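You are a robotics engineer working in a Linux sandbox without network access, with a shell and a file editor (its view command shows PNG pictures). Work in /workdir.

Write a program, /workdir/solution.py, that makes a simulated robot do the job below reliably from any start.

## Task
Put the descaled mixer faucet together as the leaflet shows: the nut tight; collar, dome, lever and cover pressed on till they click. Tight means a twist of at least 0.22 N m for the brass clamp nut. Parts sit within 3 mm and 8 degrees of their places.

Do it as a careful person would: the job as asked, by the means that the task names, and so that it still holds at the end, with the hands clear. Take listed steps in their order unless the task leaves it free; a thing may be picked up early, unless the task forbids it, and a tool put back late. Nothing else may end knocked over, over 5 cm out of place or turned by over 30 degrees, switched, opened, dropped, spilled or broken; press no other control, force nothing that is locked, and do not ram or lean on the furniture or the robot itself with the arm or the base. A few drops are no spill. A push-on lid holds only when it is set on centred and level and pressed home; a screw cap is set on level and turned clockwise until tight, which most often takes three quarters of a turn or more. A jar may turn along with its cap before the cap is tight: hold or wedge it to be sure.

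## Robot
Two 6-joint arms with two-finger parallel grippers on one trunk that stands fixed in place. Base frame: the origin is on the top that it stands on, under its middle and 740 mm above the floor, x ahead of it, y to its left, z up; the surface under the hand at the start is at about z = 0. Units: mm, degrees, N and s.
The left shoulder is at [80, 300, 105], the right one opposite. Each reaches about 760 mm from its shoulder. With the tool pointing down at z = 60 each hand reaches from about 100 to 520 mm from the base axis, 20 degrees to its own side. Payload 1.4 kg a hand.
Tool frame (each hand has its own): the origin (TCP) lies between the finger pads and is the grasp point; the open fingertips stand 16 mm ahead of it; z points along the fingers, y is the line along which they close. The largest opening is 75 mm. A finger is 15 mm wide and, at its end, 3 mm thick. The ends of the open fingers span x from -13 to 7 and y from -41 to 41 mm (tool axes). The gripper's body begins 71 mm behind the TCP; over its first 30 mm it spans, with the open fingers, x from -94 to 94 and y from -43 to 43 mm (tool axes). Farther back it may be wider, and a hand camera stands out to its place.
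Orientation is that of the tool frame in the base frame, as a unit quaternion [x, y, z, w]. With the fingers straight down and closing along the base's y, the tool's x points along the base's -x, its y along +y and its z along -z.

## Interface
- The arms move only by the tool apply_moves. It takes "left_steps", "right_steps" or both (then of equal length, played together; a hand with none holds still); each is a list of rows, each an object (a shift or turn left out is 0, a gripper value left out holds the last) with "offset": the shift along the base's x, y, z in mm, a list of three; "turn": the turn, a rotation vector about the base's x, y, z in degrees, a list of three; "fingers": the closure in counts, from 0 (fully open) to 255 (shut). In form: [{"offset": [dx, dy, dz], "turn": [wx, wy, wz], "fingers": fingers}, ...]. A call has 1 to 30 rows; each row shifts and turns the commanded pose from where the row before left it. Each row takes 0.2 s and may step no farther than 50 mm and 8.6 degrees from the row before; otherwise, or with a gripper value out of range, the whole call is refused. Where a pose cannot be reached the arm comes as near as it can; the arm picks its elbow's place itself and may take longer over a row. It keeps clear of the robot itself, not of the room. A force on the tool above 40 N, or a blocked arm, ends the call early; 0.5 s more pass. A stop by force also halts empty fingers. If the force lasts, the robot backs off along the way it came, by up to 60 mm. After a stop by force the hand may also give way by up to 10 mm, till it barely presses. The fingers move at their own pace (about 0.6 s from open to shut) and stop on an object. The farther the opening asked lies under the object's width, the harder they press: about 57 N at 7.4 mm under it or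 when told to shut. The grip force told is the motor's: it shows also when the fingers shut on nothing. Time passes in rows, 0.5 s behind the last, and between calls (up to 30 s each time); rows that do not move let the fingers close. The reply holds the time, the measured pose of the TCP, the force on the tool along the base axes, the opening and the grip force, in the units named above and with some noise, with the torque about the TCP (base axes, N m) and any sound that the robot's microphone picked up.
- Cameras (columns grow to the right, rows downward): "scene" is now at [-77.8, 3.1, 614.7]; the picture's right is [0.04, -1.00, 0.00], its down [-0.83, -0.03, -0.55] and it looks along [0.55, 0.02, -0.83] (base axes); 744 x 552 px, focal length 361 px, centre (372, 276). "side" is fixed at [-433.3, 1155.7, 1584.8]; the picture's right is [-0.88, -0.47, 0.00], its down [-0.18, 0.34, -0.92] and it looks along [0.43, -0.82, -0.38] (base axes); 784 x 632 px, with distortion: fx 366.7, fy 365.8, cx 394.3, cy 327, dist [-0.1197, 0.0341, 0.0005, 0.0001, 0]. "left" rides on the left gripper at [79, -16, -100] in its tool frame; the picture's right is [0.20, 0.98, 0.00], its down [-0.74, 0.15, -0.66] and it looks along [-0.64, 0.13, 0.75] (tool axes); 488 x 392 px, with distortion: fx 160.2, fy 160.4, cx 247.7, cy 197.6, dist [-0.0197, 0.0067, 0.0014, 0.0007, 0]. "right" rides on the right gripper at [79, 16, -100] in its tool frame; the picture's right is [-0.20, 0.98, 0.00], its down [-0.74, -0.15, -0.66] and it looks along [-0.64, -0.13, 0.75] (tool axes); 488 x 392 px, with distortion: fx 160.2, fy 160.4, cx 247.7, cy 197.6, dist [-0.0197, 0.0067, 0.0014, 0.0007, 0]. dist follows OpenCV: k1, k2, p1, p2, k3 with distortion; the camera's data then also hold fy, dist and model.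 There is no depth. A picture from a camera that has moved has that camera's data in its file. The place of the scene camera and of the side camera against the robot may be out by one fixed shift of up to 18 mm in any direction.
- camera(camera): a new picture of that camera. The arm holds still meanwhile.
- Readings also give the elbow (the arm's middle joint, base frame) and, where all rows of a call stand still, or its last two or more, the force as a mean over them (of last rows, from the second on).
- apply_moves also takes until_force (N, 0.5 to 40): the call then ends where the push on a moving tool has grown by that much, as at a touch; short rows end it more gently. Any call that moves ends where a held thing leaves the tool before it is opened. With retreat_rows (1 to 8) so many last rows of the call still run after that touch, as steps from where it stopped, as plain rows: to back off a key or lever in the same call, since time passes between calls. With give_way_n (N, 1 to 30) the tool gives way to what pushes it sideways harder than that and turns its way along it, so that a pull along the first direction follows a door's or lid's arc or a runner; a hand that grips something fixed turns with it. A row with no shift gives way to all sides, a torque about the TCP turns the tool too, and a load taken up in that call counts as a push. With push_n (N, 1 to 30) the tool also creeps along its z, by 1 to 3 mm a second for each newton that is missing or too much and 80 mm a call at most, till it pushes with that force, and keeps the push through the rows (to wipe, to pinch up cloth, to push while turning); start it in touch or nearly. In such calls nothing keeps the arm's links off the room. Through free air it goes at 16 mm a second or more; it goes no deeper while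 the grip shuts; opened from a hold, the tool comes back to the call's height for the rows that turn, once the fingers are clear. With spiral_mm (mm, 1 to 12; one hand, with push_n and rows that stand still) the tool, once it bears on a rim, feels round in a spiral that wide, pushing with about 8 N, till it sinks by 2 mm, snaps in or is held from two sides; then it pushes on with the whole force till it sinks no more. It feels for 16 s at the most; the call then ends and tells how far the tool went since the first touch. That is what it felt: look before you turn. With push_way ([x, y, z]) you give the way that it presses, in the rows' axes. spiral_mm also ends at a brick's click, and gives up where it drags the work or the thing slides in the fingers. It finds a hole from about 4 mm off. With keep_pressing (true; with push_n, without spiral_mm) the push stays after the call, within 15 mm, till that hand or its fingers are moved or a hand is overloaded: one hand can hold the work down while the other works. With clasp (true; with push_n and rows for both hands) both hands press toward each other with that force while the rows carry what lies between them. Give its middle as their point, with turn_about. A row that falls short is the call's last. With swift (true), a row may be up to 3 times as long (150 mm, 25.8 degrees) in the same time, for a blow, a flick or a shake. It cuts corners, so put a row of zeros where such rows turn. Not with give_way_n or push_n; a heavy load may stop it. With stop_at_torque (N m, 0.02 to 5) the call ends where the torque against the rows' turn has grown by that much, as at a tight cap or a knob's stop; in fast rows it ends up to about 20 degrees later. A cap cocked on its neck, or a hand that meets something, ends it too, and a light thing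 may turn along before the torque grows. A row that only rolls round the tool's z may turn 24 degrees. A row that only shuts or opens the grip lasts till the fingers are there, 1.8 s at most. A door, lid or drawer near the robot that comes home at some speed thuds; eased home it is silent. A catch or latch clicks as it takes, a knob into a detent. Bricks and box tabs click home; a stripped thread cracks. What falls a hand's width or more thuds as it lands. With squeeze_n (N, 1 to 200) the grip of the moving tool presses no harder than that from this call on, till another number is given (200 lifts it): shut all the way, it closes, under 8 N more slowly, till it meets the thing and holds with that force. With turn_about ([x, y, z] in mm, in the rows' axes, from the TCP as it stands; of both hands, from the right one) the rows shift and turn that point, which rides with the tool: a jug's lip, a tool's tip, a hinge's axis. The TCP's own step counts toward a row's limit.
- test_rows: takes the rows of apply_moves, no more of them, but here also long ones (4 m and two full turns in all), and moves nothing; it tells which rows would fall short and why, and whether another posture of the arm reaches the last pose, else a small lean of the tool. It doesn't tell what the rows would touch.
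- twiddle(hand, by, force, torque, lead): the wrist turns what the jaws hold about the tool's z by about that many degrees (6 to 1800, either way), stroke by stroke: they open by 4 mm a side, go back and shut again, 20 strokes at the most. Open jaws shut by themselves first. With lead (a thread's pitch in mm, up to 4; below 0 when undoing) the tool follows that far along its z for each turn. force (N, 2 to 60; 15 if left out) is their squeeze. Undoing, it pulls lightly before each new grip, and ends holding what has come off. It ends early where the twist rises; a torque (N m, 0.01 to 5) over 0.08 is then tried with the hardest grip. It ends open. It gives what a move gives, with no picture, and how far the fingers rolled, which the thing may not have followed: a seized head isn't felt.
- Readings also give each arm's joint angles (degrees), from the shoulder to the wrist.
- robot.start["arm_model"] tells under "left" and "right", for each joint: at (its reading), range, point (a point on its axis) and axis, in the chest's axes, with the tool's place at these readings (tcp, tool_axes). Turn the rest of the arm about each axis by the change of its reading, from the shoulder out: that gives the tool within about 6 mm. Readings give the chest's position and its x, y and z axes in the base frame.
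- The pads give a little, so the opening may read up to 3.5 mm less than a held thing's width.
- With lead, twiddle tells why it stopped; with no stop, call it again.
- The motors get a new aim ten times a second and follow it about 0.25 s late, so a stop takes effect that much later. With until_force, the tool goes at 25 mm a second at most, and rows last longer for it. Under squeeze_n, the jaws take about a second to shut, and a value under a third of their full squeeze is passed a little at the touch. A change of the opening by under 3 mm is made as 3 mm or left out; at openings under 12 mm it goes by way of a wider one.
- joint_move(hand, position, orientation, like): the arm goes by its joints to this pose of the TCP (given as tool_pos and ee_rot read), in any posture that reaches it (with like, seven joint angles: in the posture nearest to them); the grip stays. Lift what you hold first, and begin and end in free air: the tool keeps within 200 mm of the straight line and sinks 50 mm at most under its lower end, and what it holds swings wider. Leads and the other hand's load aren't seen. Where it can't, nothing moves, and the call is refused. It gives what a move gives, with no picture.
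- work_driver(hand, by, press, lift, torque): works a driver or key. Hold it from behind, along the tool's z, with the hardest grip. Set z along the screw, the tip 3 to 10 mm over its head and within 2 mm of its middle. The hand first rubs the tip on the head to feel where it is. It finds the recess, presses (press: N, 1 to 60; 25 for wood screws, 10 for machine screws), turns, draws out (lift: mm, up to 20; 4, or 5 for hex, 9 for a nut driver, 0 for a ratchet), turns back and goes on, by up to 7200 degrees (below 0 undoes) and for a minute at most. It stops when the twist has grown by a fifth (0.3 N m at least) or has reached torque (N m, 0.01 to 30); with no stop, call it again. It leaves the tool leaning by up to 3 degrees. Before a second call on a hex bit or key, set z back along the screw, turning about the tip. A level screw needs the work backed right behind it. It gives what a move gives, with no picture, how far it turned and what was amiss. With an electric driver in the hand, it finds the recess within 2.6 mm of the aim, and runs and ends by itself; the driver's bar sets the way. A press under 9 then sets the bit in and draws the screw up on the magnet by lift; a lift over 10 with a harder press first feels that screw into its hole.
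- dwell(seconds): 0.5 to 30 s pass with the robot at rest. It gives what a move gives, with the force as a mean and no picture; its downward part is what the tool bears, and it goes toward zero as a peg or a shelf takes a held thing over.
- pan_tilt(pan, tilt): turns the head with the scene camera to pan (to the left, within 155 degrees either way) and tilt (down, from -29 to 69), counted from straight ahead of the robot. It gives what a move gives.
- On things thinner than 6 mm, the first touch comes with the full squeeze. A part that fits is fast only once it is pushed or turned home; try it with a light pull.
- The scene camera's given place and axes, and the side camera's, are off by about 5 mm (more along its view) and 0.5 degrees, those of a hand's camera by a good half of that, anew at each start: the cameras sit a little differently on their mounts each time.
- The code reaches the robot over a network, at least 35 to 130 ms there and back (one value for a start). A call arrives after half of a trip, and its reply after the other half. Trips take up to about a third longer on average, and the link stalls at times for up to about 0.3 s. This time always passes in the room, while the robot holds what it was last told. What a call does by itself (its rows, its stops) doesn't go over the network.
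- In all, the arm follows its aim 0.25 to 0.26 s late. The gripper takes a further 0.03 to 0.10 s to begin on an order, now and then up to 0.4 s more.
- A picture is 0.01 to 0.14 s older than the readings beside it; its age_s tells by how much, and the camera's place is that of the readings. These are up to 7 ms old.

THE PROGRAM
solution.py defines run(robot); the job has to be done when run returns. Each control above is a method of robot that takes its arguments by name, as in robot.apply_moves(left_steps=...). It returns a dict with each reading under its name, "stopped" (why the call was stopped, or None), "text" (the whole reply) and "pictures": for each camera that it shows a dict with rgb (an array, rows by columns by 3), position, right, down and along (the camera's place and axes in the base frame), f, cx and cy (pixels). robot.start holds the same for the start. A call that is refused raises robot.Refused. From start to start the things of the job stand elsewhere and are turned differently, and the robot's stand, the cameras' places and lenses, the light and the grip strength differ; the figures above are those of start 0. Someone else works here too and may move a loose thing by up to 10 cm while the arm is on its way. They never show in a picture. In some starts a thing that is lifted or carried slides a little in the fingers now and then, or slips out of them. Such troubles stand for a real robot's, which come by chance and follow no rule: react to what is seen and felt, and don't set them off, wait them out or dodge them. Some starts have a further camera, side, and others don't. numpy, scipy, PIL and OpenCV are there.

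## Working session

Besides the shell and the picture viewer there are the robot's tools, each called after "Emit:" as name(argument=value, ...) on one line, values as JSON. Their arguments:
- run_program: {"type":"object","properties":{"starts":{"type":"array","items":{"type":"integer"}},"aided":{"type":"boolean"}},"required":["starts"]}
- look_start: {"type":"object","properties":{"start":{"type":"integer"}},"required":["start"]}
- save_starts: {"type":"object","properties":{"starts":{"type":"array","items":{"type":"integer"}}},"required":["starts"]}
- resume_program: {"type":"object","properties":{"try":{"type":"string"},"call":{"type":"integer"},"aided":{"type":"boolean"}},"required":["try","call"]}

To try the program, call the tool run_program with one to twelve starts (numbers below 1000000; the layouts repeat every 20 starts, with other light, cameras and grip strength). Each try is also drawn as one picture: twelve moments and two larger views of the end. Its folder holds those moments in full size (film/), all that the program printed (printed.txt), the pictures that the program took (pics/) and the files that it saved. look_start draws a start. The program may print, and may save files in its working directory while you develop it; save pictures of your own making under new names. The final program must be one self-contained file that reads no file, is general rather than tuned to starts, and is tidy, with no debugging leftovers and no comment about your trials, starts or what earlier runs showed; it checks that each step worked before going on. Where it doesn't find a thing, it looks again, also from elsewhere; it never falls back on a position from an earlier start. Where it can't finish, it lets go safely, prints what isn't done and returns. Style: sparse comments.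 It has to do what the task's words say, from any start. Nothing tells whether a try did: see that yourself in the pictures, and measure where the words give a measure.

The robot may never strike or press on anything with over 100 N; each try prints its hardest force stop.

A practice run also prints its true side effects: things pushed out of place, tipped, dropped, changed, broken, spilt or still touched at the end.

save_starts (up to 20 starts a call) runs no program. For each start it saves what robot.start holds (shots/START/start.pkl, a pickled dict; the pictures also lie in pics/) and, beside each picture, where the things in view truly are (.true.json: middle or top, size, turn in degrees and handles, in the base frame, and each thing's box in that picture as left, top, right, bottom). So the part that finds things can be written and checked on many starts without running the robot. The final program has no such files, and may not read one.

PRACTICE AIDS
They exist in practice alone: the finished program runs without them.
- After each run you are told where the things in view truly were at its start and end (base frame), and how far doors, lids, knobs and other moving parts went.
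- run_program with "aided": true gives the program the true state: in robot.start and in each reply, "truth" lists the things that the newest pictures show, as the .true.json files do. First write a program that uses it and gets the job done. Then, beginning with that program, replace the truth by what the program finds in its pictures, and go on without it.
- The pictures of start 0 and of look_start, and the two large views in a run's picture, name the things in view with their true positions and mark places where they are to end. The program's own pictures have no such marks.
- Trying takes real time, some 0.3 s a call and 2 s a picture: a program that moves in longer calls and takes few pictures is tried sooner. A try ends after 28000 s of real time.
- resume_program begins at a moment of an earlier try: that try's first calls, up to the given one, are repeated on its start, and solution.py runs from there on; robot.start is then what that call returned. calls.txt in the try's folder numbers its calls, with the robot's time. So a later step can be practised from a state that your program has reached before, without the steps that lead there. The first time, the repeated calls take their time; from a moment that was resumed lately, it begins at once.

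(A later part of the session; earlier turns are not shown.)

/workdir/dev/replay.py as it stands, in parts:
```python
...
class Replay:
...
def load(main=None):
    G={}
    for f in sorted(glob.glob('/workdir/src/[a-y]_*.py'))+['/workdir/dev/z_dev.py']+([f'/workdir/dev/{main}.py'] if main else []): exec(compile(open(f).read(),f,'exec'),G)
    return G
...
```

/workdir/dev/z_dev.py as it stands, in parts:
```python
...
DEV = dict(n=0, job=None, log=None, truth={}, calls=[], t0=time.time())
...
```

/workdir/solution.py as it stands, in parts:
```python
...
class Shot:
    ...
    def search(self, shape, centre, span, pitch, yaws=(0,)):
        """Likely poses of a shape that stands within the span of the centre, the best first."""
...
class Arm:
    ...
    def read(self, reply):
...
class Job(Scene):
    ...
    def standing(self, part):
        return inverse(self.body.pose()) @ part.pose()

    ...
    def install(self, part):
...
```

Emit:
run_program(starts=[0,1,2,3,4,5,6,7,108,109,110,119], aided=true)

```text
start 0: the program ran to its end; ended at 1124 s after 704 calls; force stops 1, the hardest at 41 N; side effects: mixer nut is still touched; picture: runs/026_start0/film.png
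truly, at the start (base frame, mm): faucet body middle [335.0, 11.0, 80.0], turned -115.0 degrees; white glide ring middle [446.0, -201.0, 15.0], turned -92.0 degrees; black seal ring middle [440.0, -341.0, 15.0], turned -92.0 degrees; swivel spout middle [370.0, 345.0, 39.0], turned -90.0 degrees; black seal ring middle [361.0, -197.0, 15.0], turned -92.0 degrees; white glide ring middle [355.0, -337.0, 15.0], turned -92.0 degrees; blue mixer cartridge middle [266.0, -269.0, 41.0], turned -2.0 degrees; chrome collar middle [274.0, -193.0, 10.0], turned -92.0 degrees; brass clamp nut middle [267.0, -343.0, 18.0], turned -92.0 degrees; chrome dome middle [451.0, 210.0, 21.0], turned -90.0 degrees; mixer lever middle [308.0, 255.0, 20.0], turned -90.0 degrees; grey screw cover middle [278.0, 192.0, 10.0], turned -90.0 degrees; orange tray middle [363.0, 280.0, 17.0], turned -90.0 degrees; yellow tray middle [358.0, -267.0, 6.0], turned -92.0 degrees; faucet leaflet middle [623.0, 303.0, 133.0], turned -92.0 degrees
truly, at the end (base frame, mm): faucet body middle [248.0, -289.0, 80.0], turned -115.0 degrees; white glide ring middle [248.0, -289.0, 133.0], turned -58.0 degrees; black seal ring middle [248.0, -289.0, 128.0], turned -36.0 degrees; swivel spout middle [236.0, -219.0, 119.0], turned -171.0 degrees; black seal ring middle [248.0, -289.0, 82.0], turned -65.0 degrees; white glide ring middle [248.0, -289.0, 77.0], turned -38.0 degrees; blue mixer cartridge middle [246.0, -288.0, 164.0], turned -116.0 degrees; chrome collar middle [248.0, -289.0, 142.0], turned -81.0 degrees; brass clamp nut middle [327.0, 2.0, 231.0], turned -129.0 degrees; chrome dome middle [451.0, 210.0, 21.0], turned -90.0 degrees; mixer lever middle [308.0, 255.0, 20.0], turned -90.0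 degrees; grey screw cover middle [278.0, 192.0, 10.0], turned -90.0 degrees; orange tray middle [363.0, 280.0, 17.0], turned -90.0 degrees; faucet leaflet middle [623.0, 303.0, 133.0], turned -92.0 degrees
both(arm)
  File "solution.py", line 1143, in see_both
    raise Setback("the faucet is out of sight")
<run_path>.Setback: the faucet is out of sight

start 1: the program ran to its end; ended at 1188 s after 718 calls; force stops 0; side effects: none; picture: runs/026_start1/film.png
truly, at the start (base frame, mm): faucet body middle [387.0, -27.0, 80.0], turned -80.0 degrees; white glide ring middle [438.0, -251.0, 15.0], turned -84.0 degrees; black seal ring middle [453.0, -390.0, 15.0], turned -84.0 degrees; swivel spout middle [370.0, 295.0, 39.0], turned -90.0 degrees; black seal ring middle [353.0, -261.0, 15.0], turned -84.0 degrees; white glide ring middle [369.0, -400.0, 15.0], turned -84.0 degrees; blue mixer cartridge middle [270.0, -347.0, 41.0], turned 6.0 degrees; chrome collar middle [267.0, -270.0, 10.0], turned -84.0 degrees; brass clamp nut middle [282.0, -419.0, 18.0], turned -84.0 degrees; chrome dome middle [451.0, 160.0, 21.0], turned -90.0 degrees; mixer lever middle [308.0, 205.0, 20.0], turned -90.0 degrees; yellow tray middle [361.0, -330.0, 6.0], turned -84.0 degrees; orange tray middle [363.0, 230.0, 17.0], turned -90.0 degrees; faucet leaflet middle [620.0, 235.0, 133.0], turned -89.0 degrees; label feeder middle [366.0, 500.0, -262.0], turned -90.0 degrees
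truly, at the end (base frame, mm): faucet body middle [388.0, -28.0, 80.0], turned -80.0 degrees; white glide ring middle [388.0, -28.0, 77.0], turned -54.0 degrees; black seal ring middle [387.0, -27.0, 128.0], turned -23.0 degrees; swivel spout middle [342.0, 27.0, 119.0], turned -140.0 degrees; black seal ring middle [388.0, -28.0, 82.0], turned -49.0 degrees; white glide ring middle [388.0, -27.0, 133.0], turned -54.0 degrees; blue mixer cartridge middle [386.0, -28.0, 163.0], turned -80.0 degrees; chrome collar middle [388.0, -28.0, 142.0], turned -43.0 degrees; brass clamp nut middle [388.0, -28.0, 163.0], turned -30.0 degrees; chrome dome middle [388.0, -28.0, 165.0], turned -116.0 degrees; mixer lever middle [355.0, -32.0, 199.0], turned -82.0 degrees; grey screw cover middle [387.0, -28.0, 215.0], turned -68.0 degrees; yellow tray middle [362.0, -330.0, 6.0], turned -84.0 degrees; orange tray middle [363.0, 230.0, 17.0], turned -90.0 degrees; faucet leaflet middle [620.0, 235.0, 133.0], turned -89.0 degrees

start 2: the program ran to its end; ended at 1618 s after 959 calls; force stops 0; side effects: none; picture: runs/026_start2/film.png
truly, at the start (base frame, mm): faucet body middle [400.0, -20.0, 80.0], turned -78.0 degrees; white glide ring middle [478.0, -253.0, 15.0], turned -96.0 degrees; black seal ring middle [464.0, -392.0, 15.0], turned -96.0 degrees; swivel spout middle [370.0, 295.0, 39.0], turned -90.0 degrees; black seal ring middle [393.0, -244.0, 15.0], turned -96.0 degrees; white glide ring middle [379.0, -384.0, 15.0], turned -96.0 degrees; blue mixer cartridge middle [294.0, -311.0, 41.0], turned -6.0 degrees; chrome collar middle [307.0, -236.0, 10.0], turned -96.0 degrees; brass clamp nut middle [291.0, -385.0, 18.0], turned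 -96.0 degrees; chrome dome middle [451.0, 160.0, 21.0], turned -90.0 degrees; mixer lever middle [308.0, 205.0, 20.0], turned -90.0 degrees; grey screw cover middle [278.0, 142.0, 10.0], turned -90.0 degrees; yellow tray middle [386.0, -314.0, 6.0], turned -96.0 degrees; orange tray middle [363.0, 230.0, 17.0], turned -90.0 degrees; faucet leaflet middle [630.0, 236.0, 133.0], turned -89.0 degrees; label feeder middle [366.0, 500.0, -262.0], turned -90.0 degrees
truly, at the end (base frame, mm): faucet body middle [399.0, -20.0, 80.0], turned -79.0 degrees; white glide ring middle [399.0, -19.0, 133.0], turned -63.0 degrees; black seal ring middle [399.0, -20.0, 128.0], turned -43.0 degrees; swivel spout middle [347.0, 28.0, 119.0], turned -132.0 degrees; black seal ring middle [400.0, -20.0, 82.0], turned -68.0 degrees; white glide ring middle [400.0, -20.0, 77.0], turned -44.0 degrees; blue mixer cartridge middle [397.0, -20.0, 163.0], turned -80.0 degrees; chrome collar middle [399.0, -20.0, 142.0], turned -61.0 degrees; brass clamp nut middle [399.0, -20.0, 163.0], turned -53.0 degrees; chrome dome middle [399.0, -20.0, 165.0], turned -114.0 degrees; mixer lever middle [366.0, -26.0, 199.0], turned -79.0 degrees; grey screw cover middle [278.0, 142.0, 10.0], turned -90.0 degrees; yellow tray middle [386.0, -314.0, 6.0], turned -96.0 degrees; orange tray middle [363.0, 230.0, 17.0], turned -90.0 degrees; faucet leaflet middle [630.0, 236.0, 133.0], turned -89.0 degrees

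  File "solution.py", line 1058, in turn_on_tray
    raise Setback(f"the {part.name} can't be turned")
<run_path>.Setback: the lever can't be turned

start 3: the program ran to its end; ended at 1263 s after 774 calls; force stops 0; side effects: mixer lever is still touched; picture: runs/026_start3/film.png
truly, at the start (base frame, mm): faucet body middle [302.0, -145.0, 80.0], turned -95.0 degrees; white glide ring middle [400.0, -333.0, 15.0], turned -79.0 degrees; black seal ring middle [428.0, -470.0, 15.0], turned -79.0 degrees; swivel spout middle [320.0, 195.0, 39.0], turned -90.0 degrees; black seal ring middle [317.0, -350.0, 15.0], turned -79.0 degrees; white glide ring middle [344.0, -487.0, 15.0], turned -79.0 degrees; blue mixer cartridge middle [242.0, -443.0, 41.0], turned 11.0 degrees; chrome collar middle [231.0, -367.0, 10.0], turned -79.0 degrees; brass clamp nut middle [260.0, -515.0, 18.0], turned -79.0 degrees; chrome dome middle [401.0, 60.0, 21.0], turned -90.0 degrees; mixer lever middle [258.0, 105.0, 20.0], turned -90.0 degrees; grey screw cover middle [228.0, 42.0, 10.0], turned -90.0 degrees; yellow tray middle [330.0, -419.0, 6.0], turned -79.0 degrees; orange tray middle [313.0, 130.0, 17.0], turned -90.0 degrees; faucet leaflet middle [565.0, 114.0, 133.0], turned -90.0 degrees
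truly, at the end (base frame, mm): faucet body middle [302.0, -145.0, 80.0], turned -95.0 degrees; white glide ring middle [302.0, -146.0, 77.0], turned -40.0 degrees; black seal ring middle [302.0, -145.0, 128.0], turned -20.0 degrees; swivel spout middle [265.0, -84.0, 119.0], turned -149.0 degrees; black seal ring middle [302.0, -145.0, 82.0], turned -31.0 degrees; white glide ring middle [301.0, -145.0, 133.0], turned -15.0 degrees; blue mixer cartridge middle [300.0, -145.0, 163.0], turned -96.0 degrees; chrome collar middle [302.0, -145.0, 142.0], turned -5.0 degrees; brass clamp nut middle [302.0, -145.0, 163.0], turned -13.0 degrees; chrome dome middle [302.0, -145.0, 165.0], turned -123.0 degrees; mixer lever middle [272.0, -122.0, 229.0], turned -116.0 degrees; grey screw cover middle [228.0, 48.0, 10.0], turned -90.0 degrees; yellow tray middle [331.0, -418.0, 6.0], turned -79.0 degrees; orange tray middle [315.0, 135.0, 17.0], turned -91.0 degrees; faucet leaflet middle [565.0, 114.0, 133.0], turned -90.0 degrees

  File "solution.py", line 782, in line
    raise Setback(f"the {self.side} hand can't get there")
<run_path>.Setback: the left hand can't get there

start 4: the program ran to its end; ended at 411 s after 268 calls; force stops 0; side effects: mixer spout is still touched; picture: runs/026_start4/film.png
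truly, at the start (base frame, mm): faucet body middle [357.0, -53.0, 80.0], turned -82.0 degrees; white glide ring middle [447.0, -252.0, 15.0], turned -90.0 degrees; black seal ring middle [448.0, -392.0, 15.0], turned -90.0 degrees; swivel spout middle [370.0, 295.0, 39.0], turned -90.0 degrees; black seal ring middle [362.0, -252.0, 15.0], turned -90.0 degrees; white glide ring middle [363.0, -392.0, 15.0], turned -90.0 degrees; blue mixer cartridge middle [270.0, -329.0, 41.0], turned 0.0 degrees; chrome collar middle [275.0, -253.0, 10.0], turned -90.0 degrees; brass clamp nut middle [275.0, -403.0, 18.0], turned -90.0 degrees; chrome dome middle [451.0, 160.0, 21.0], turned -90.0 degrees; mixer lever middle [308.0, 205.0, 20.0], turned -90.0 degrees; grey screw cover middle [278.0, 142.0, 10.0], turned -90.0 degrees; yellow tray middle [362.0, -322.0, 6.0], turned -90.0 degrees; orange tray middle [363.0, 230.0, 17.0], turned -90.0 degrees; faucet leaflet middle [618.0, 268.0, 133.0], turned -92.0 degrees; address label middle [340.0, 500.0, -225.0], turned -90.0 degrees
truly, at the end (base frame, mm): faucet body middle [357.0, -53.0, 80.0], turned -82.0 degrees; white glide ring middle [357.0, -53.0, 78.0], turned -57.0 degrees; black seal ring middle [448.0, -392.0, 15.0], turned -90.0 degrees; swivel spout middle [371.0, 319.0, 80.0], turned -100.0 degrees; black seal ring middle [356.0, -54.0, 83.0], turned -74.0 degrees; white glide ring middle [363.0, -392.0, 15.0], turned -90.0 degrees; blue mixer cartridge middle [271.0, -329.0, 41.0], turned 0.0 degrees; chrome collar middle [276.0, -253.0, 10.0], turned -90.0 degrees; brass clamp nut middle [275.0, -403.0, 18.0], turned -90.0 degrees; chrome dome middle [451.0, 160.0, 21.0], turned -90.0 degrees;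 mixer lever middle [308.0, 205.0, 20.0], turned -90.0 degrees; grey screw cover middle [278.0, 142.0, 10.0], turned -90.0 degrees; orange tray middle [363.0, 230.0, 17.0], turned -90.0 degrees; faucet leaflet middle [618.0, 268.0, 133.0], turned -92.0 degrees; yellow tray middle [363.0, -322.0, 6.0], turned -90.0 degrees; address label middle [340.0, 500.0, -225.0], turned -90.0 degrees
le "solution.py", line 885, in travel
    raise Setback(f"the {arm.side} hand finds no free way")
<run_path>.Setback: the left hand finds no free way

start 5: the program ran to its end; ended at 947 s after 695 calls; force stops 0; side effects: mixer spout is still touched; picture: runs/026_start5/film.png
truly, at the start (base frame, mm): faucet body middle [301.0, 66.0, 80.0], turned -102.0 degrees; white glide ring middle [364.0, -155.0, 15.0], turned -90.0 degrees; black seal ring middle [363.0, -295.0, 15.0], turned -90.0 degrees; swivel spout middle [272.0, 393.0, 39.0], turned -90.0 degrees; white glide ring middle [278.0, -295.0, 15.0], turned -90.0 degrees; blue mixer cartridge middle [187.0, -231.0, 41.0], turned 0.0 degrees; chrome collar middle [192.0, -155.0, 10.0], turned -90.0 degrees; brass clamp nut middle [190.0, -305.0, 18.0], turned -90.0 degrees; chrome dome middle [352.0, 258.0, 21.0], turned -90.0 degrees; mixer lever middle [209.0, 303.0, 20.0], turned -90.0 degrees; faucet leaflet middle [531.0, 362.0, 133.0], turned -90.0 degrees; yellow tray middle [279.0, -225.0, 6.0], turned -90.0 degrees; orange tray middle [264.0, 328.0, 17.0], turned -90.0 degrees
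truly, at the end (base frame, mm): faucet body middle [367.0, 34.0, 80.0], turned -103.0 degrees; white glide ring middle [367.0, 34.0, 78.0], turned -67.0 degrees; black seal ring middle [367.0, 34.0, 88.0], turned -30.0 degrees; swivel spout middle [175.0, -77.0, 26.0], turned -25.0 degrees; black seal ring middle [368.0, 34.0, 83.0], turned -76.0 degrees; white glide ring middle [367.0, 34.0, 93.0], turned -42.0 degrees; blue mixer cartridge middle [187.0, -231.0, 41.0], turned 0.0 degrees; chrome collar middle [186.0, -147.0, 10.0], turned -95.0 degrees; brass clamp nut middle [191.0, -304.0, 18.0], turned -90.0 degrees; chrome dome middle [352.0, 257.0, 21.0], turned -90.0 degrees; mixer lever middle [209.0, 303.0, 20.0], turned -90.0 degrees; grey screw cover middle [179.0, 240.0, 10.0], turned -90.0 degrees; yellow tray middle [279.0, -225.0, 6.0], turned -90.0 degrees; orange tray middle [264.0, 328.0, 17.0], turned -90.0 degrees; faucet leaflet middle [531.0, 362.0, 133.0], turned -90.0 degrees
^^^^^^^
  File "solution.py", line 1096, in take
    raise Setback(f"the grip missed the {part.name}")
<run_path>.Setback: the grip missed the collar

start 6: the program ran to its end; ended at 1068 s after 666 calls; force stops 0; side effects: none; picture: runs/026_start6/film.png
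truly, at the start (base frame, mm): faucet body middle [318.0, 37.0, 80.0], turned -95.0 degrees; white glide ring middle [389.0, -142.0, 15.0], turned -88.0 degrees; black seal ring middle [395.0, -282.0, 15.0], turned -88.0 degrees; swivel spout middle [320.0, 395.0, 39.0], turned -90.0 degrees; black seal ring middle [305.0, -145.0, 15.0], turned -88.0 degrees; white glide ring middle [310.0, -285.0, 15.0], turned -88.0 degrees; blue mixer cartridge middle [215.0, -225.0, 41.0], turned 2.0 degrees; chrome collar middle [218.0, -148.0, 10.0], turned -88.0 degrees; brass clamp nut middle [222.0, -298.0, 18.0], turned -88.0 degrees; chrome dome middle [401.0, 260.0, 21.0], turned -90.0 degrees; mixer lever middle [258.0, 305.0, 20.0], turned -90.0 degrees; orange tray middle [313.0, 330.0, 17.0], turned -90.0 degrees; yellow tray middle [307.0, -215.0, 6.0], turned -88.0 degrees; faucet leaflet middle [586.0, 373.0, 133.0], turned -90.0 degrees
truly, at the end (base frame, mm): faucet body middle [318.0, 37.0, 80.0], turned -95.0 degrees; white glide ring middle [318.0, 37.0, 77.0], turned -61.0 degrees; black seal ring middle [318.0, 37.0, 128.0], turned -26.0 degrees; swivel spout middle [283.0, 99.0, 119.0], turned -150.0 degrees; black seal ring middle [318.0, 37.0, 82.0], turned -52.0 degrees; white glide ring middle [318.0, 37.0, 133.0], turned -40.0 degrees; blue mixer cartridge middle [316.0, 37.0, 163.0], turned -96.0 degrees; chrome collar middle [318.0, 37.0, 142.0], turned -79.0 degrees; brass clamp nut middle [318.0, 37.0, 163.0], turned -21.0 degrees; chrome dome middle [318.0, 37.0, 165.0], turned -129.0 degrees; mixer lever middle [285.0, 40.0, 199.0], turned -95.0 degrees; yellow tray middle [307.0, -215.0, 6.0], turned -88.0 degrees; orange tray middle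 [313.0, 330.0, 17.0], turned -90.0 degrees
le "solution.py", line 885, in travel
    raise Setback(f"the {arm.side} hand finds no free way")
<run_path>.Setback: the left hand finds no free way

start 7: the program ran to its end; ended at 1002 s after 634 calls; force stops 0; side effects: mixer lever is still touched; picture: runs/026_start7/film.png
truly, at the start (base frame, mm): faucet body middle [286.0, -44.0, 80.0], turned -104.0 degrees; white glide ring middle [416.0, -244.0, 15.0], turned -85.0 degrees; black seal ring middle [427.0, -384.0, 15.0], turned -85.0 degrees; swivel spout middle [321.0, 298.0, 39.0], turned -91.0 degrees; black seal ring middle [331.0, -251.0, 15.0], turned -85.0 degrees; white glide ring middle [343.0, -391.0, 15.0], turned -85.0 degrees; blue mixer cartridge middle [246.0, -335.0, 41.0], turned 5.0 degrees; chrome collar middle [245.0, -258.0, 10.0], turned -85.0 degrees; brass clamp nut middle [256.0, -408.0, 18.0], turned -85.0 degrees; chrome dome middle [400.0, 162.0, 21.0], turned -91.0 degrees; mixer lever middle [258.0, 209.0, 20.0], turned -91.0 degrees; grey screw cover middle [227.0, 146.0, 10.0], turned -91.0 degrees; yellow tray middle [337.0, -321.0, 6.0], turned -85.0 degrees; orange tray middle [313.0, 233.0, 17.0], turned -91.0 degrees; faucet leaflet middle [563.0, 240.0, 133.0], turned -90.0 degrees; address label middle [290.0, 500.0, -225.0], turned -90.0 degrees
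truly, at the end (base frame, mm): faucet body middle [286.0, -44.0, 80.0], turned -104.0 degrees; white glide ring middle [286.0, -43.0, 133.0], turned -44.0 degrees; black seal ring middle [286.0, -43.0, 128.0], turned -16.0 degrees; swivel spout middle [266.0, 25.0, 119.0], turned -164.0 degrees; black seal ring middle [285.0, -44.0, 83.0], turned -38.0 degrees; white glide ring middle [285.0, -44.0, 78.0], turned -26.0 degrees; blue mixer cartridge middle [284.0, -44.0, 163.0], turned -105.0 degrees; chrome collar middle [286.0, -44.0, 142.0], turned -29.0 degrees; brass clamp nut middle [286.0, -44.0, 163.0], turned -20.0 degrees; chrome dome middle [286.0, -44.0, 165.0], turned -125.0 degrees; mixer lever middle [244.0, 223.0, 20.0], turned -106.0 degrees; grey screw cover middle [227.0, 146.0, 10.0], turned -91.0 degrees; orange tray middle [313.0, 233.0, 17.0], turned -91.0 degrees; faucet leaflet middle [563.0, 240.0, 133.0], turned -90.0 degrees; address label middle [290.0, 500.0, -225.0], turned -90.0 degrees; label feeder middle [316.0, 500.0, -262.0], turned -90.0 degrees
  File "solution.py", line 782, in line
    raise Setback(f"the {self.side} hand can't get there")
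<run_path>.Setback: the right hand can't get there

start 108: the program ran to its end; ended at 823 s after 566 calls; force stops 0; side effects: mixer button is still touched; picture: runs/026_start108/film.png
truly, at the start (base frame, mm): faucet body middle [307.0, 65.0, 80.0], turned -69.0 degrees; white glide ring middle [391.0, -149.0, 15.0], turned -82.0 degrees; black seal ring middle [410.0, -288.0, 15.0], turned -82.0 degrees; swivel spout middle [320.0, 395.0, 39.0], turned -90.0 degrees; black seal ring middle [307.0, -161.0, 15.0], turned -82.0 degrees; white glide ring middle [326.0, -299.0, 15.0], turned -82.0 degrees; blue mixer cartridge middle [226.0, -249.0, 41.0], turned 8.0 degrees; chrome collar middle [220.0, -173.0, 10.0], turned -82.0 degrees; brass clamp nut middle [240.0, -321.0, 18.0], turned -82.0 degrees; chrome dome middle [401.0, 260.0, 21.0], turned -90.0 degrees; mixer lever middle [258.0, 305.0, 20.0], turned -90.0 degrees; grey screw cover middle [228.0, 242.0, 10.0], turned -90.0 degrees; orange tray middle [313.0, 330.0, 17.0], turned -90.0 degrees; yellow tray middle [316.0, -230.0, 6.0], turned -82.0 degrees; faucet leaflet middle [568.0, 336.0, 133.0], turned -91.0 degrees
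truly, at the end (base frame, mm): faucet body middle [307.0, 65.0, 80.0], turned -69.0 degrees; white glide ring middle [391.0, -149.0, 15.0], turned -82.0 degrees; black seal ring middle [410.0, -288.0, 15.0], turned -82.0 degrees; swivel spout middle [321.0, 395.0, 39.0], turned -90.0 degrees; black seal ring middle [307.0, -161.0, 15.0], turned -82.0 degrees; white glide ring middle [326.0, -299.0, 15.0], turned -82.0 degrees; blue mixer cartridge middle [306.0, 65.0, 164.0], turned -70.0 degrees; chrome collar middle [220.0, -173.0, 10.0], turned -82.0 degrees; brass clamp nut middle [240.0, -321.0, 18.0], turned -82.0 degrees; chrome dome middle [402.0, 260.0, 21.0], turned -90.0 degrees; mixer lever middle [276.0, 55.0, 199.0], turned -71.0 degrees; grey screw cover middle [306.0, 65.0, 231.0], turned -135.0 degrees; yellow tray middle [316.0, -230.0, 6.0], turned -82.0 degrees; orange tray middle [313.0, 330.0, 17.0], turned -90.0 degrees; faucet leaflet middle [568.0, 336.0, 133.0], turned -91.0 degrees
^^^^^^^^^
  File "solution.py", line 1211, in start
    raise Setback(f"the {part.name} does not go on")
<run_path>.Setback: the cover does not go on

start 109: the program ran to its end; ended at 1197 s after 754 calls; force stops 0; side effects: none; picture: runs/026_start109/film.png
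truly, at the start (base frame, mm): faucet body middle [350.0, 3.0, 80.0], turned -114.0 degrees; white glide ring middle [462.0, -222.0, 15.0], turned -98.0 degrees; black seal ring middle [443.0, -361.0, 15.0], turned -98.0 degrees; swivel spout middle [370.0, 345.0, 39.0], turned -90.0 degrees; black seal ring middle [378.0, -210.0, 15.0], turned -98.0 degrees; white glide ring middle [359.0, -349.0, 15.0], turned -98.0 degrees; blue mixer cartridge middle [277.0, -273.0, 41.0], turned -8.0 degrees; chrome collar middle [292.0, -198.0, 10.0], turned -98.0 degrees; brass clamp nut middle [270.0, -347.0, 18.0], turned -98.0 degrees; chrome dome middle [451.0, 210.0, 21.0], turned -90.0 degrees; mixer lever middle [308.0, 255.0, 20.0], turned -90.0 degrees; grey screw cover middle [278.0, 192.0, 10.0], turned -90.0 degrees; orange tray middle [363.0, 280.0, 17.0], turned -90.0 degrees; yellow tray middle [369.0, -280.0, 6.0], turned -98.0 degrees; faucet leaflet middle [627.0, 306.0, 133.0], turned -89.0 degrees
truly, at the end (base frame, mm): faucet body middle [350.0, 3.0, 80.0], turned -114.0 degrees; white glide ring middle [462.0, -222.0, 15.0], turned -98.0 degrees; black seal ring middle [443.0, -361.0, 15.0], turned -98.0 degrees; swivel spout middle [370.0, 345.0, 39.0], turned -90.0 degrees; black seal ring middle [378.0, -210.0, 15.0], turned -98.0 degrees; white glide ring middle [359.0, -349.0, 15.0], turned -98.0 degrees; blue mixer cartridge middle [349.0, 4.0, 164.0], turned -115.0 degrees; chrome collar middle [292.0, -198.0, 10.0], turned -98.0 degrees; brass clamp nut middle [270.0, -347.0, 18.0], turned -98.0 degrees; chrome dome middle [451.0, 210.0, 21.0], turned -90.0 degrees; mixer lever middle [321.0, 18.0, 199.0], turned -115.0 degrees; grey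 screw cover middle [351.0, 3.0, 216.0], turned -105.0 degrees; yellow tray middle [369.0, -280.0, 6.0], turned -98.0 degrees; orange tray middle [363.0, 280.0, 17.0], turned -90.0 degrees; faucet leaflet middle [627.0, 306.0, 133.0], turned -89.0 degrees

start 110: the program ran to its end; ended at 242 s after 168 calls; force stops 0; side effects: none; picture: runs/026_start110/film.png
truly, at the start (base frame, mm): faucet body middle [376.0, -4.0, 80.0], turned -85.0 degrees; white glide ring middle [482.0, -216.0, 15.0], turned -94.0 degrees; black seal ring middle [472.0, -356.0, 15.0], turned -94.0 degrees; swivel spout middle [370.0, 345.0, 39.0], turned -90.0 degrees; black seal ring middle [397.0, -210.0, 15.0], turned -94.0 degrees; white glide ring middle [387.0, -350.0, 15.0], turned -94.0 degrees; blue mixer cartridge middle [300.0, -280.0, 41.0], turned -4.0 degrees; chrome collar middle [310.0, -204.0, 10.0], turned -94.0 degrees; brass clamp nut middle [299.0, -354.0, 18.0], turned -94.0 degrees; chrome dome middle [451.0, 210.0, 21.0], turned -90.0 degrees; mixer lever middle [308.0, 255.0, 20.0], turned -90.0 degrees; orange tray middle [363.0, 280.0, 17.0], turned -90.0 degrees; yellow tray middle [392.0, -280.0, 6.0], turned -94.0 degrees; faucet leaflet middle [618.0, 279.0, 133.0], turned -92.0 degrees
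truly, at the end (base frame, mm): faucet body middle [376.0, -4.0, 80.0], turned -85.0 degrees; white glide ring middle [482.0, -216.0, 15.0], turned -94.0 degrees; black seal ring middle [472.0, -356.0, 15.0], turned -94.0 degrees; swivel spout middle [371.0, 345.0, 39.0], turned -89.0 degrees; black seal ring middle [397.0, -210.0, 15.0], turned -94.0 degrees; white glide ring middle [387.0, -350.0, 15.0], turned -94.0 degrees; blue mixer cartridge middle [376.0, -4.0, 164.0], turned -84.0 degrees; chrome collar middle [310.0, -204.0, 10.0], turned -94.0 degrees; brass clamp nut middle [299.0, -354.0, 18.0], turned -94.0 degrees; chrome dome middle [451.0, 210.0, 21.0], turned -90.0 degrees; mixer lever middle [374.0, 282.0, 17.0], turned -53.0 degrees; orange tray middle [363.0, 280.0, 17.0], turned -90.0 degrees; yellow tray middle [392.0, -280.0, 6.0], turned -94.0 degrees; faucet leaflet middle [618.0, 279.0, 133.0], turned -92.0 degrees

  File "solution.py", line 1058, in turn_on_tray
    raise Setback(f"the {part.name} can't be turned")
<run_path>.Setback: the lever can't be turned

start 119: the program ran to its end; ended at 412 s after 299 calls; force stops 0; side effects: mixer lever is still touched; picture: runs/026_start119/film.png
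truly, at the start (base frame, mm): faucet body middle [320.0, -138.0, 80.0], turned -85.0 degrees; white glide ring middle [416.0, -349.0, 15.0], turned -92.0 degrees; black seal ring middle [411.0, -489.0, 15.0], turned -92.0 degrees; swivel spout middle [320.0, 195.0, 39.0], turned -90.0 degrees; black seal ring middle [331.0, -346.0, 15.0], turned -92.0 degrees; white glide ring middle [327.0, -486.0, 15.0], turned -92.0 degrees; blue mixer cartridge middle [237.0, -419.0, 41.0], turned -2.0 degrees; chrome collar middle [244.0, -343.0, 10.0], turned -92.0 degrees; brass clamp nut middle [238.0, -493.0, 18.0], turned -92.0 degrees; chrome dome middle [401.0, 60.0, 21.0], turned -90.0 degrees; mixer lever middle [258.0, 105.0, 20.0], turned -90.0 degrees; yellow tray middle [329.0, -416.0, 6.0], turned -92.0 degrees; orange tray middle [313.0, 130.0, 17.0], turned -90.0 degrees; faucet leaflet middle [573.0, 129.0, 133.0], turned -93.0 degrees; label feeder middle [316.0, 400.0, -262.0], turned -90.0 degrees
truly, at the end (base frame, mm): faucet body middle [320.0, -138.0, 80.0], turned -85.0 degrees; white glide ring middle [416.0, -349.0, 15.0], turned -92.0 degrees; black seal ring middle [411.0, -489.0, 15.0], turned -92.0 degrees; swivel spout middle [325.0, 199.0, 39.0], turned -91.0 degrees; black seal ring middle [331.0, -346.0, 15.0], turned -92.0 degrees; white glide ring middle [327.0, -486.0, 15.0], turned -92.0 degrees; blue mixer cartridge middle [319.0, -138.0, 164.0], turned -85.0 degrees; chrome collar middle [244.0, -343.0, 10.0], turned -92.0 degrees; brass clamp nut middle [238.0, -493.0, 18.0], turned -92.0 degrees; chrome dome middle [403.0, 63.0, 21.0], turned -92.0 degrees; mixer lever middle [250.0, 142.0, 78.0], turned -142.0 degrees;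 grey screw cover middle [229.0, 50.0, 10.0], turned -91.0 degrees; orange tray middle [318.0, 137.0, 17.0], turned -92.0 degrees; yellow tray middle [329.0, -416.0, 6.0], turned -92.0 degrees; faucet leaflet middle [573.0, 129.0, 133.0], turned -93.0 degrees
le "solution.py", line 885, in travel
    raise Setback(f"the {arm.side} hand finds no free way")
<run_path>.Setback: the left hand finds no free way
```

```bash
cd /workdir; for s in 0 1 2 3 4 5 6 7 108 109 110 119; do echo "== $s $(grep ^wall runs/026_start$s/log.txt)"; grep "SETBACK\|BLOCKED\|stopped: stopped\|thud\|out of reach" runs/026_start$s/log.txt | grep -v "torque grew" | sed 's/  */ /g; s/\[ /[/g' | cut -c1-100 | awk '{k=$2 $3 $4 $5; if(k==p){n++}else{if(n)print "   x"n+1; n=0; print}; p=k}' | head -9; done
```

```text
== 0 wall 3229 cpu 170
 apply_moves stopped: None | right hand out of reach, approached as far as the arm can: row 1 (row 1
[372] BLOCKED cart on [-5.3 -8.2 159.6] t3.3 y-9.3
 apply_moves stopped: None | right hand out of reach, approached as far as the arm can: row 1 (row 1
[410] BLOCKED cart on [1.3 10.5 160.1] t0.9 y-9.1
 apply_moves stopped: None | right hand out of reach, approached as far as the arm can: row 1 (row 1
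[499] BLOCKED nut on [-4.9 -13.3 180.6] t8.5 y97.5
[523] BLOCKED nut on [-4.4 -17.6 174. ] t7.7 y97.2
[543] BLOCKED nut on [-3. -12.8 170.6] t16.6 y97.7
[567] BLOCKED nut on [-3.8 -11.7 169. ] t5.5 y97.8
== 1 wall 2909 cpu 156
[277] BLOCKED coll on [-6.3 -2.8 158.6] t2.3 y32.5
[379] BLOCKED cart on [5.1 -0.1 163.6] t1.4 y-7.8
 apply_moves stopped: None | right hand out of reach, approached as far as the arm can: row 27 (row 
== 2 wall 4040 cpu 212
[72] BLOCKED WR on [-2.2 -0.9 156.9] t9.7 y40.1
[359] BLOCKED cart on [10.8 9.2 160.1] t1.0 y-8.4
[391] BLOCKED cart on [14.9 12.1 160.2] t1.8 y-8.2
[426] BLOCKED cart on [16. 14.3 160.4] t2.0 y-8.4
[461] BLOCKED cart on [14.4 13.5 159.6] t1.6 y-8.5
[496] BLOCKED cart on [-2.6 0.4 169.3] t3.1 y-7.9
[534] BLOCKED cart on [-0.4 3.3 164.8] t1.9 y-7.1
[535] SETBACK the cartridge does not go on
[593] BLOCKED cart on [14.9 13.7 160.1] t1.8 y-8.3
== 3 wall 3083 cpu 214
[469] SETBACK the dome is not where it was
[508] BLOCKED dome on [-0.4 1.4 169.4] t2.0 y-30.8
[578] BLOCKED leve on [1.8 2.7 200.6] t1.7 y-0.4
[602] BLOCKED leve on [-0. 1.5 198. ] t1.7 y-0.1
[621] BLOCKED leve on [-0.7 2. 199.8] t1.6 y-0.1
[642] BLOCKED leve on [-1.2 0.6 199.8] t1.7 y0.1
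[666] BLOCKED leve on [-0.3 1.2 198.8] t1.3 y0.1
[688] BLOCKED leve on [0.5 2. 200.6] t1.8 y-0.1
[689] SETBACK the lever does not go on
== 4 wall 801 cpu 61
[145] BLOCKED spou on [-12. 22.2 175.4] t7.9 y-55.3
 apply_moves stopped: None | left hand out of reach, approached as far as the arm can: row 3 (row 3:
   x5
 apply_moves stopped: stopped in row 7 (left hand): the arm was blocked; the commanded pose is now t
[162] SETBACK the left hand met something
== 5 wall 1820 cpu 169
[152] BLOCKED spou on [0.9 1.1 156.9] t1.7 y-55.1
[167] BLOCKED spou on [-6.1 5. 157.8] t3.0 y-55.2
[184] BLOCKED spou on [-6.7 4.5 157.8] t2.6 y-55.2
[203] BLOCKED spou on [0.7 -1.1 156.5] t2.1 y-55.2
[219] BLOCKED spou on [-5.7 4.4 157.6] t2.9 y-55.5
[237] BLOCKED spou on [-4.8 4.6 157.1] t2.7 y-55.4
[238] SETBACK the spout does not go on
[281] BLOCKED spou on [-6.3 3.3 158.4] t3.1 y-55.2
[298] BLOCKED spou on [-5.4 3.1 161.3] t3.6 y-55.2
== 6 wall 2471 cpu 147
[75] BLOCKED WR on [-1.5 -1.7 154.5] t8.3 y30.2
[548] BLOCKED dome on [-4.6 3.7 169.6] t2.7 y-35.2
[626] SETBACK the left hand finds no free way
== 7 wall 2388 cpu 145
[543] BLOCKED leve on [4.8 -5.2 199.3] t0.4 y-0.0
[566] BLOCKED leve at [278.3 -44.5 199.2] t0.6 y164.5
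[572] SETBACK the left hand can't get there
[631] SETBACK the lever is not where it was
[632] SETBACK the right hand can't get there
== 108 wall 1639 cpu 108
[105] BLOCKED cart on [12.6 11.7 160.1] t1.5 y-8.0
[137] BLOCKED cart on [14.4 12.8 160.2] t1.7 y-8.2
[172] BLOCKED cart on [19.7 16.2 162.2] t2.5 y-8.2
 apply_moves stopped: None | right hand out of reach, approached as far as the arm can: row 1 (row 1
[472] BLOCKED cove on [2.3 -5.3 216. ] t2.1 y-66.3
[494] BLOCKED cove on [1.8 -4.1 212.3] t12.8 y-66.5
[515] BLOCKED cove on [2.3 -6.2 213.1] t9.3 y-66.8
[528] BLOCKED cove on [2.5 -7.1 213.6] t10.8 y-66.8
[546] BLOCKED cove on [1.5 -5.3 212.5] t12.6 y-67.0
== 109 wall 2378 cpu 232
[79] BLOCKED cart on [0.1 0.2 158.9] t1.4 y-7.6
[108] BLOCKED cart on [0.7 -3.8 159. ] t1.9 y-7.1
[136] BLOCKED cart on [0.6 -3.8 159.2] t2.2 y-7.3
   x3
[220] BLOCKED cart on [0.9 -4. 159.4] t1.5 y-7.2
[221] SETBACK the cartridge does not go on
[243] SETBACK the grip missed the cartridge
[357] BLOCKED leve on [8.1 -2.9 200.5] t0.2 y-0.0
[381] BLOCKED leve on [7.4 -1.6 200.6] t0.3 y0.0
== 110 wall 441 cpu 43
[57] SETBACK the cartridge is not where it was
   x2
[129] SETBACK the lever is not where it was
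 apply_moves stopped: None | left hand out of reach, approached as far as the arm can: row 1 (row 1:
[155] SETBACK the lever can't be turned
== 119 wall 793 cpu 71
 apply_moves stopped: None | right hand out of reach, approached as far as the arm can: row 2 (row 2
   x4
[139] BLOCKED leve on [-0. 2.6 198.9] t1.4 y-0.3
[162] BLOCKED leve on [-1.3 3.2 198.9] t2.0 y-0.1
[183] BLOCKED leve on [-1.6 2.7 198.8] t1.8 y-0.1
[207] BLOCKED leve on [-3.4 7. 197. ] t8.9 y-7.5
[210] SETBACK the left hand can't get there
   x3
[276] SETBACK the lever is not where it was
```

```bash
cd /workdir && cat > dev/lg.sh <<'E'
#!/bin/bash
# lg.sh RUN [from-pattern] [lines] [width]
cd /workdir/runs; grep -v '^  File\|^    [a-z~]*[ (=.].*[)]$\|^ *[~^]*$\|^Traceback\|job=DEV' $1/log.txt | sed -n "/${2:-.}/,\$p" | head -${3:-40} | sed 's/\[ */[/g; s/  */ /g; s/ \]/]/g; s/ opening=/ o/; s/apply_moves stopped: None | //; s/hand out of reach, approached as far as the arm can/OOR/; s/(the readings.*//; s/; the commanded.*//; s/palm /p/; s/TRUE /T/; s/ | body/ b/g' | cut -c1-${4:-210}
E
dev/lg.sh 026_start2 "plan cart" 22 150; dev/lg.sh 026_start109 "plan cart" 16 150
```

```text
[311] plan cart at [307.2 -307.1 4.] t0.1 y-97.3 arm=right heading=78.3 lean=38.0 post=8.6
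[317] approach cart at [306.8 -307.3 4.] t0.0 y-94.2 T[294 -310 4] t0 y-96 | yell.61 cart.64 #55
[320] approach cart at [306.9 -307.3 4.] t0.0 y-94.2 T[294 -310 4] t0 y-96 | yell.62 cart.68 #56
[325] gripped cart at [306.9 -307.3 4.] t0.0 y-94.2 o23.7
[327] lifted cart at [309. -307.7 69.3] t0.6 y-94.4 p[1 0 0][0 0 0] T[297 -311 70] t0 y-96 | cart.57 #57 o23.7
CHECKPOINT 6a call 329 cpu 76
[331] align cart on [-0.1 -1.7 169.8] t0.6 y0.3 p[1 0 -1][0 0 0] T[-1 -1 169] t1 y-0 b.67 coll.65 cart.57 b.70 coll.63 #58
[337] align cart on [-1.3 -0.3 168.2] t0.2 y-0.1 p[1 0 -1][0 0 0] T[-1 0 168] t1 y-0 b.64 coll.64 cart.58 b.68 coll.63 #59
[347] depth cart on [1.8 2.4 159.6] t0.9 y0.1 p[1 0 -1][0 0 0] T[1 3 158] t2 y-0 b.64 coll.66 cart.60 #60 o23.7
[349] depth cart on [1.3 2.5 159.6] t0.3 y-0.2 p[1 0 -1][0 0 0] T[1 3 159] t1 y-0 b.65 coll.66 cart.60 #61 o23.7
[351] depth cart on [1.1 2.6 159.5] t1.0 y-0.3 p[1 0 -1][0 -1 0] T[1 4 159] t1 y-1 b.65 coll.66 cart.60 #62 o23.7
[353] depth cart on [1.4 2.1 159.] t0.7 y3.6 p[1 0 -1][0 -1 0] T[2 2 159] t0 y3 b.62 coll.62 cart.58 #63 o23.7
[355] depth cart on [8.3 10.2 159.8] t1.0 y-4.2 p[1 0 -1][0 -1 0] T[8 10 159] t2 y-5 b.66 coll.66 cart.57 #64 o23.7
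[357] depth cart on [7.7 7.6 158.9] t1.2 y7.7 p[1 0 -1][0 -1 0] T[8 7 158] t1 y7 b.64 coll.68 cart.54 #65 o23.7
[359] depth cart on [10.8 9.2 160.1] t1.0 y-8.4 p[1 0 -1][0 -1 0] T[10 10 159] t2 y-9 b.65 coll.67 cart.58 #66 o23.7
[359] BLOCKED cart on [10.8 9.2 160.1] t1.0 y-8.4
[362] align cart at [381.4 -45.7 170.9] t5.7 y-175.7 p[1 0 -1][0 -1 0] T[375 -49 168] t6 y-177 b.65 coll.68 cart.54 b.68 coll.64 #67
[368] align cart on [2.8 0.4 166.3] t0.9 y0.0 p[1 0 -1][0 -1 0] T[3 0 165] t2 y-0 b.62 coll.66 cart.61 b.68 coll.63 #68
[379] depth cart on [3.8 11.3 160.4] t1.3 y-0.7 p[1 0 -1][0 -1 0] T[3 11 159] t2 y-1 b.56 coll.65 cart.53 #69 o23.7
[381] depth cart on [3.9 11.3 160.1] t0.5 y-0.7 p[1 0 -1][0 -1 0] T[3 11 159] t1 y-1 b.58 coll.66 cart.55 #70 o23.7
[383] depth cart on [3.7 11.2 160.] t0.3 y-0.7 p[1 0 -1][0 -1 0] T[3 11 159] t1 y-1 b.60 coll.64 cart.53 #71 o23.7
[385] depth cart on [4.2 12.1 159.8] t1.6 y3.1 p[1 0 -1][0 -1 0] T[4 12 158] t2 y3 b.65 coll.65 cart.54 #72 o23.7
[31] plan cart at [278.8 -270.6 4.] t0.0 y-1.7 arm=right heading=-72.3 lean=38.0 post=85.5
[37] approach cart at [278.4 -272.1 4.] t0.0 y-3.0 T[277 -272 4] t0 y-98 | yell.70 cart.60 #8
[40] approach cart at [278.8 -271.4 3.9] t0.0 y-2.0 T[277 -272 4] t0 y-98 | yell.66 cart.52 #9
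[44] gripped cart at [278.8 -271.4 3.9] t0.0 y-2.0 o24.0
[46] lifted cart at [279.7 -270.4 65.2] t0.2 y-0.9 p[0 0 0][0 0 0] T[278 -271 64] t2 y-98 | cart.53 #10 o24.0
CHECKPOINT 6a call 49 cpu 18
[51] align cart on [-0.6 3.8 171.6] t1.2 y0.1 p[0 0 0][0 1 0] T[-1 3 169] t1 y-97 b.73 cart.42 b.73 #11
[57] align cart on [-0.8 -1.1 167.6] t0.1 y0.3 p[0 0 -1][0 1 0] T[-1 -1 165] t1 y-97 b.70 cart.43 b.74 #12
[67] depth cart on [0. 1.1 158.8] t0.4 y0.1 p[0 0 -1][0 0 0] T[0 1 157] t1 y-98 b.71 cart.43 #13 o24.0
[69] depth cart on [0. 0.9 158.9] t0.9 y0.4 p[0 0 -1][0 0 0] T[0 1 157] t0 y-97 b.70 cart.43 #14 o24.0
[71] depth cart on [-0.1 0.6 158.6] t1.6 y0.1 p[0 0 -1][0 0 0] T[0 1 157] t1 y-98 b.70 cart.43 #15 o24.0
[73] depth cart on [-0.3 0.6 159.] t1.4 y4.3 p[0 0 -1][0 0 0] T[0 1 157] t1 y-94 b.69 cart.45 #16 o24.0
[75] depth cart on [0.5 -0. 158.8] t1.3 y-3.5 p[0 0 -1][0 0 0] T[0 1 157] t1 y-103 b.71 cart.42 #17 o24.0
[77] depth cart on [-0.6 0.6 158.9] t1.2 y8.3 p[0 0 -1][0 0 0] T[0 1 157] t0 y-91 b.71 cart.46 #18 o24.0
[79] depth cart on [0.1 0.2 158.9] t1.4 y-7.6 p[0 0 -1][0 0 0] T[0 1 157] t1 y-107 b.70 cart.43 #19 o24.0
[79] BLOCKED cart on [0.1 0.2 158.9] t1.4 y-7.6
```

```bash
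cd /workdir/dev && export OMP_NUM_THREADS=1 OPENBLAS_NUM_THREADS=1 && cat > at.py <<'E'
"""at(RUN, CK): the job as it stood at a checkpoint, on a replay of the run from there."""
import re,os,numpy as np
from replay import *
def at(run,ck,src=None):
    G=load() if not src else {}
    if src: exec(compile(open(f'/workdir/runs/{run}/solution.py').read(),'sol','exec'),G)
    log=open(f'/workdir/runs/{run}/log.txt').read(); calls=[int(c) for c in re.findall(rf'CHECKPOINT {ck} call (\d+)',log)]
    R=Replay(run); base=int(re.search(r'^\[(\d+)\]',log,re.M).group(1)); base=0 if base<30 else base-1
    R.k=calls[-1]-base; last=[r for n,_,r in R.calls[:R.k] if 'left_tool_pos' in r][-1]; R.last=dict(last,pictures={})
    class Rob:
        Refused=R.Refused; start=R.start
        def dwell(s,**k): return R.last
        def __getattr__(s,n): return getattr(R,n)
    d=f'/workdir/runs/re_{run}'; os.makedirs(d,exist_ok=True); os.chdir(d)
    G['DEV']['log']=open('log.txt','w'); G['DEV']['base']=calls[-1]-1
    job=G['resume'](G['Recorder'](Rob()),f'{run}/ck_{ck}.pkl'); return G,job,R
def spy(G,job,part,lo,hi):
    A=G['Arm']; cj=A.command_joints
    def w(s,commands,rest=3,**o):
        r=cj(s,commands,rest,**o); n=G['DEV']['base']+len(G['DEV']['calls'])
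        if lo<=n<=hi: print(n,s.side[0],len(commands),'q',s.links.q.round(1),'c-q',(s.command-s.links.q).round(1),'way',s.way.round().astype(int),'at',job.standing(part)[:3,3].round(1),'F',s.force.round().astype(int))
        if n>hi: raise SystemExit
        return r
    A.command_joints=w
E
cat > t15.py <<'E'
from at import *
import sys
G,job,R=at('026_start108','5' if 0 else 's',1); p=job.parts[6]; spy(G,job,p,82,108); print(job.arms[0].links.range.T); job.install(p)
E
python t15.py | sed 's/  */ /g; s/\[ /[/g'; ./lg.sh 026_start108 "plan cart" 22 120 | grep -v "appr\|grip\|lift"
```

```text
[[-148. -88. 2. -88. 2. -118.]
 [173. 118. 175. 88. 178. 118.]]
83 r 2 q [57.9 21.3 61.1 68.3 104.3 22.3] c-q [-0.3 -1.9 0.4 -1.3 -0.5 -0.7] way [-1 -1 1 -1 -1 -1] at [0.1 0.7 160.8] F [4 11 7]
84 r 2 q [58.2 21.1 60.3 68.9 104.5 22.2] c-q [0.2 -1.7 -1.4 0.9 0.8 -0.6] way [1 -1 -1 1 1 -1] at [1.2 -0.1 166.2] F [0 0 -4]
85 r 1 q [58. 21.4 60.6 68.8 104.5 22.5] c-q [-0.4 0.6 0.6 -1.6 -0.7 0.6] way [-1 1 1 -1 -1 1] at [0.7 0.6 162.5] F [2 3 4]
86 r 1 q [57.9 21. 60.6 68.7 104.3 22.4] c-q [-0.3 -1.6 -1.7 -1.6 -0.5 -0.8] way [-1 -1 -1 -1 -1 -1] at [0.6 0.5 165.2] F [1 4 -2]
88 r 6 q [56.3 37.1 30.9 85.8 100.9 22.2] c-q [-0.3 2.2 -3.1 1.9 -0.8 -0.6] way [-1 1 -1 1 -1 -1] at [-14.4 -9.6 176.1] F [-7 -10 -8]
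89 r 7 q [56.6 38.7 28.3 86.7 100.9 22.4] c-q [0. 1.9 -1.9 1. -0.9 0.6] way [1 1 -1 1 -1 1] at [-15.3 -14.2 175.2] F [-3 -7 -6]
90 r 7 q [56.3 39.1 29.2 87.1 100.6 22.3] c-q [-0.2 -1.4 0.3 0.6 -0.6 0.7] way [-1 -1 1 1 -1 1] at [-13.2 -10.5 166.8] F [5 6 4]
91 r 6 q [56.4 39.1 29.1 87.5 100.8 22.4] c-q [0.1 -1.9 0.5 0.2 0.8 0.6] way [1 -1 1 1 1 1] at [-11.5 -9.9 166.5] F [0 0 -3]
92 r 24 q [57.8 20.2 63. 67.4 104.3 22.3] c-q [0.3 -1.5 1.8 0.8 0.9 0.6] way [1 -1 1 -1 1 1] at [1.8 3. 159.9] F [6 9 8]
94 r 4 q [57.8 19.2 64.6 66.1 104.4 22.3] c-q [0.2 -1.1 1.9 1.1 0.9 0.6] way [1 -1 1 -1 1 1] at [1.7 2.2 160. ] F [7 8 8]
96 r 6 q [57.9 18.6 65.8 65.1 104.4 22.3] c-q [0.1 -0.7 2. 1.1 0.8 0.6] way [1 -1 1 -1 1 1] at [1.9 1.6 159.5] F [5 8 10]
98 r 5 q [57.4 18.3 66.2 64.5 102.3 18.5] c-q [-0.4 -0.7 1.5 1.3 -1. -0.9] way [-1 -1 1 -1 -1 -1] at [2. 2.3 159.2] F [4 8 9]
100 r 8 q [58.3 19.6 63.4 69.5 106.6 26.1] c-q [0.1 -0.8 2.4 -1.2 0.9 0.9] way [1 -1 1 -1 1 1] at [10. 7.6 159.7] F [3 7 10]
102 r 10 q [56.8 18. 66. 66.4 100.4 14.5] c-q [-0.4 -0.7 2.2 -1.2 -1.7 -0.8] way [-1 -1 1 -1 -1 -1] at [8.8 10.2 159. ] F [3 8 9]
104 r 13 q [59. 20.4 61.8 71.9 109.3 30.3] c-q [0. -0.5 2.3 -1.9 0.3 0.9] way [1 -1 1 -1 1 1] at [12.5 11.9 160.2] F [4 7 10]
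106 r 4 q [58.9 23.3 54. 83.1 109.5 30.5] c-q [0.1 0.8 -0.7 0.6 0.2 0.7] way [1 1 -1 1 1 1] at [34.5 30.3 167.5] F [-5 -9 -9]
[57] plan cart at [228. -250.7 4.] t0.0 y161.9 arm=right heading=-3.7 lean=34.0 post=34.3
CHECKPOINT 6a call 74 cpu 24
[76] align cart on [-2.3 -5.3 169.7] t0.2 y-0.3 p[-1 0 0][0 -1 0] T[-2 -5 168] t1 y-1 b.73 cart.61 b.79 #13
[82] align cart on [2.6 -0.5 170.3] t0.2 y0.2 p[-1 0 0][0 -1 0] T[2 0 169] t1 y-0 b.74 cart.59 b.78 #14
[93] depth cart on [1.9 1.7 159.9] t0.2 y-0.1 p[-1 0 0][0 -1 0] T[1 2 158] t1 y-0 b.74 cart.55 #15 o23.8
[95] depth cart on [1.5 1.5 159.8] t0.6 y-0.1 p[-1 0 0][0 -1 0] T[1 2 159] t1 y-0 b.74 cart.56 #16 o23.8
[97] depth cart on [1.5 1.4 159.8] t1.1 y-0.0 p[-1 0 0][0 -1 0] T[1 2 159] t1 y-0 b.74 cart.56 #17 o23.8
[99] depth cart on [1.9 0.8 159.6] t1.0 y3.8 p[-1 0 0][0 -1 0] T[2 2 159] t0 y3 b.72 cart.54 #18 o23.8
[101] depth cart on [10. 8.6 159.9] t0.9 y-3.8 p[-1 0 0][0 -1 0] T[9 9 158] t2 y-4 b.75 cart.56 #19 o23.8
[103] depth cart on [8.8 9.4 159.3] t1.4 y7.7 p[-1 0 0][0 -1 0] T[8 9 158] t2 y7 b.69 cart.53 #20 o23.8
[105] depth cart on [12.6 11.7 160.1] t1.5 y-8.0 p[-1 0 0][0 -1 0] T[11 11 158] t3 y-8 b.74 cart.56 #21 o23.8
[105] BLOCKED cart on [12.6 11.7 160.1] t1.5 y-8.0
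[108] align cart at [290.6 22.8 168.4] t7.7 y-168.2 p[-1 0 0][0 -1 0] T[287 29 164] t9 y-167 b.72 cart.59 b.77 #22
[114] align cart on [4.9 2.3 165.6] t1.5 y-0.0 p[-1 0 0][0 -1 0] T[4 2 163] t2 y-0 b.72 cart.64 b.79 #23
[125] depth cart on [3.4 2.5 159.9] t0.4 y0.1 p[-1 0 0][0 -1 0] T[2 3 158] t2 y-0 b.73 cart.55 #24 o23.8
[127] depth cart on [3.8 2.8 159.5] t0.3 y0.0 p[0 0 0][0 -1 0] T[2 3 159] t1 y-0 b.73 cart.56 #25 o23.8
[129] depth cart on [3.3 2.8 159.3] t0.5 y0.0 p[-1 0 0][0 -1 0] T[2 3 159] t1 y-0 b.74 cart.56 #26 o23.8
[131] depth cart on [3.9 2.9 159.1] t0.1 y4.1 p[-1 0 0][0 -1 0] T[4 3 158] t1 y4 b.73 cart.55 #27 o23.8
```

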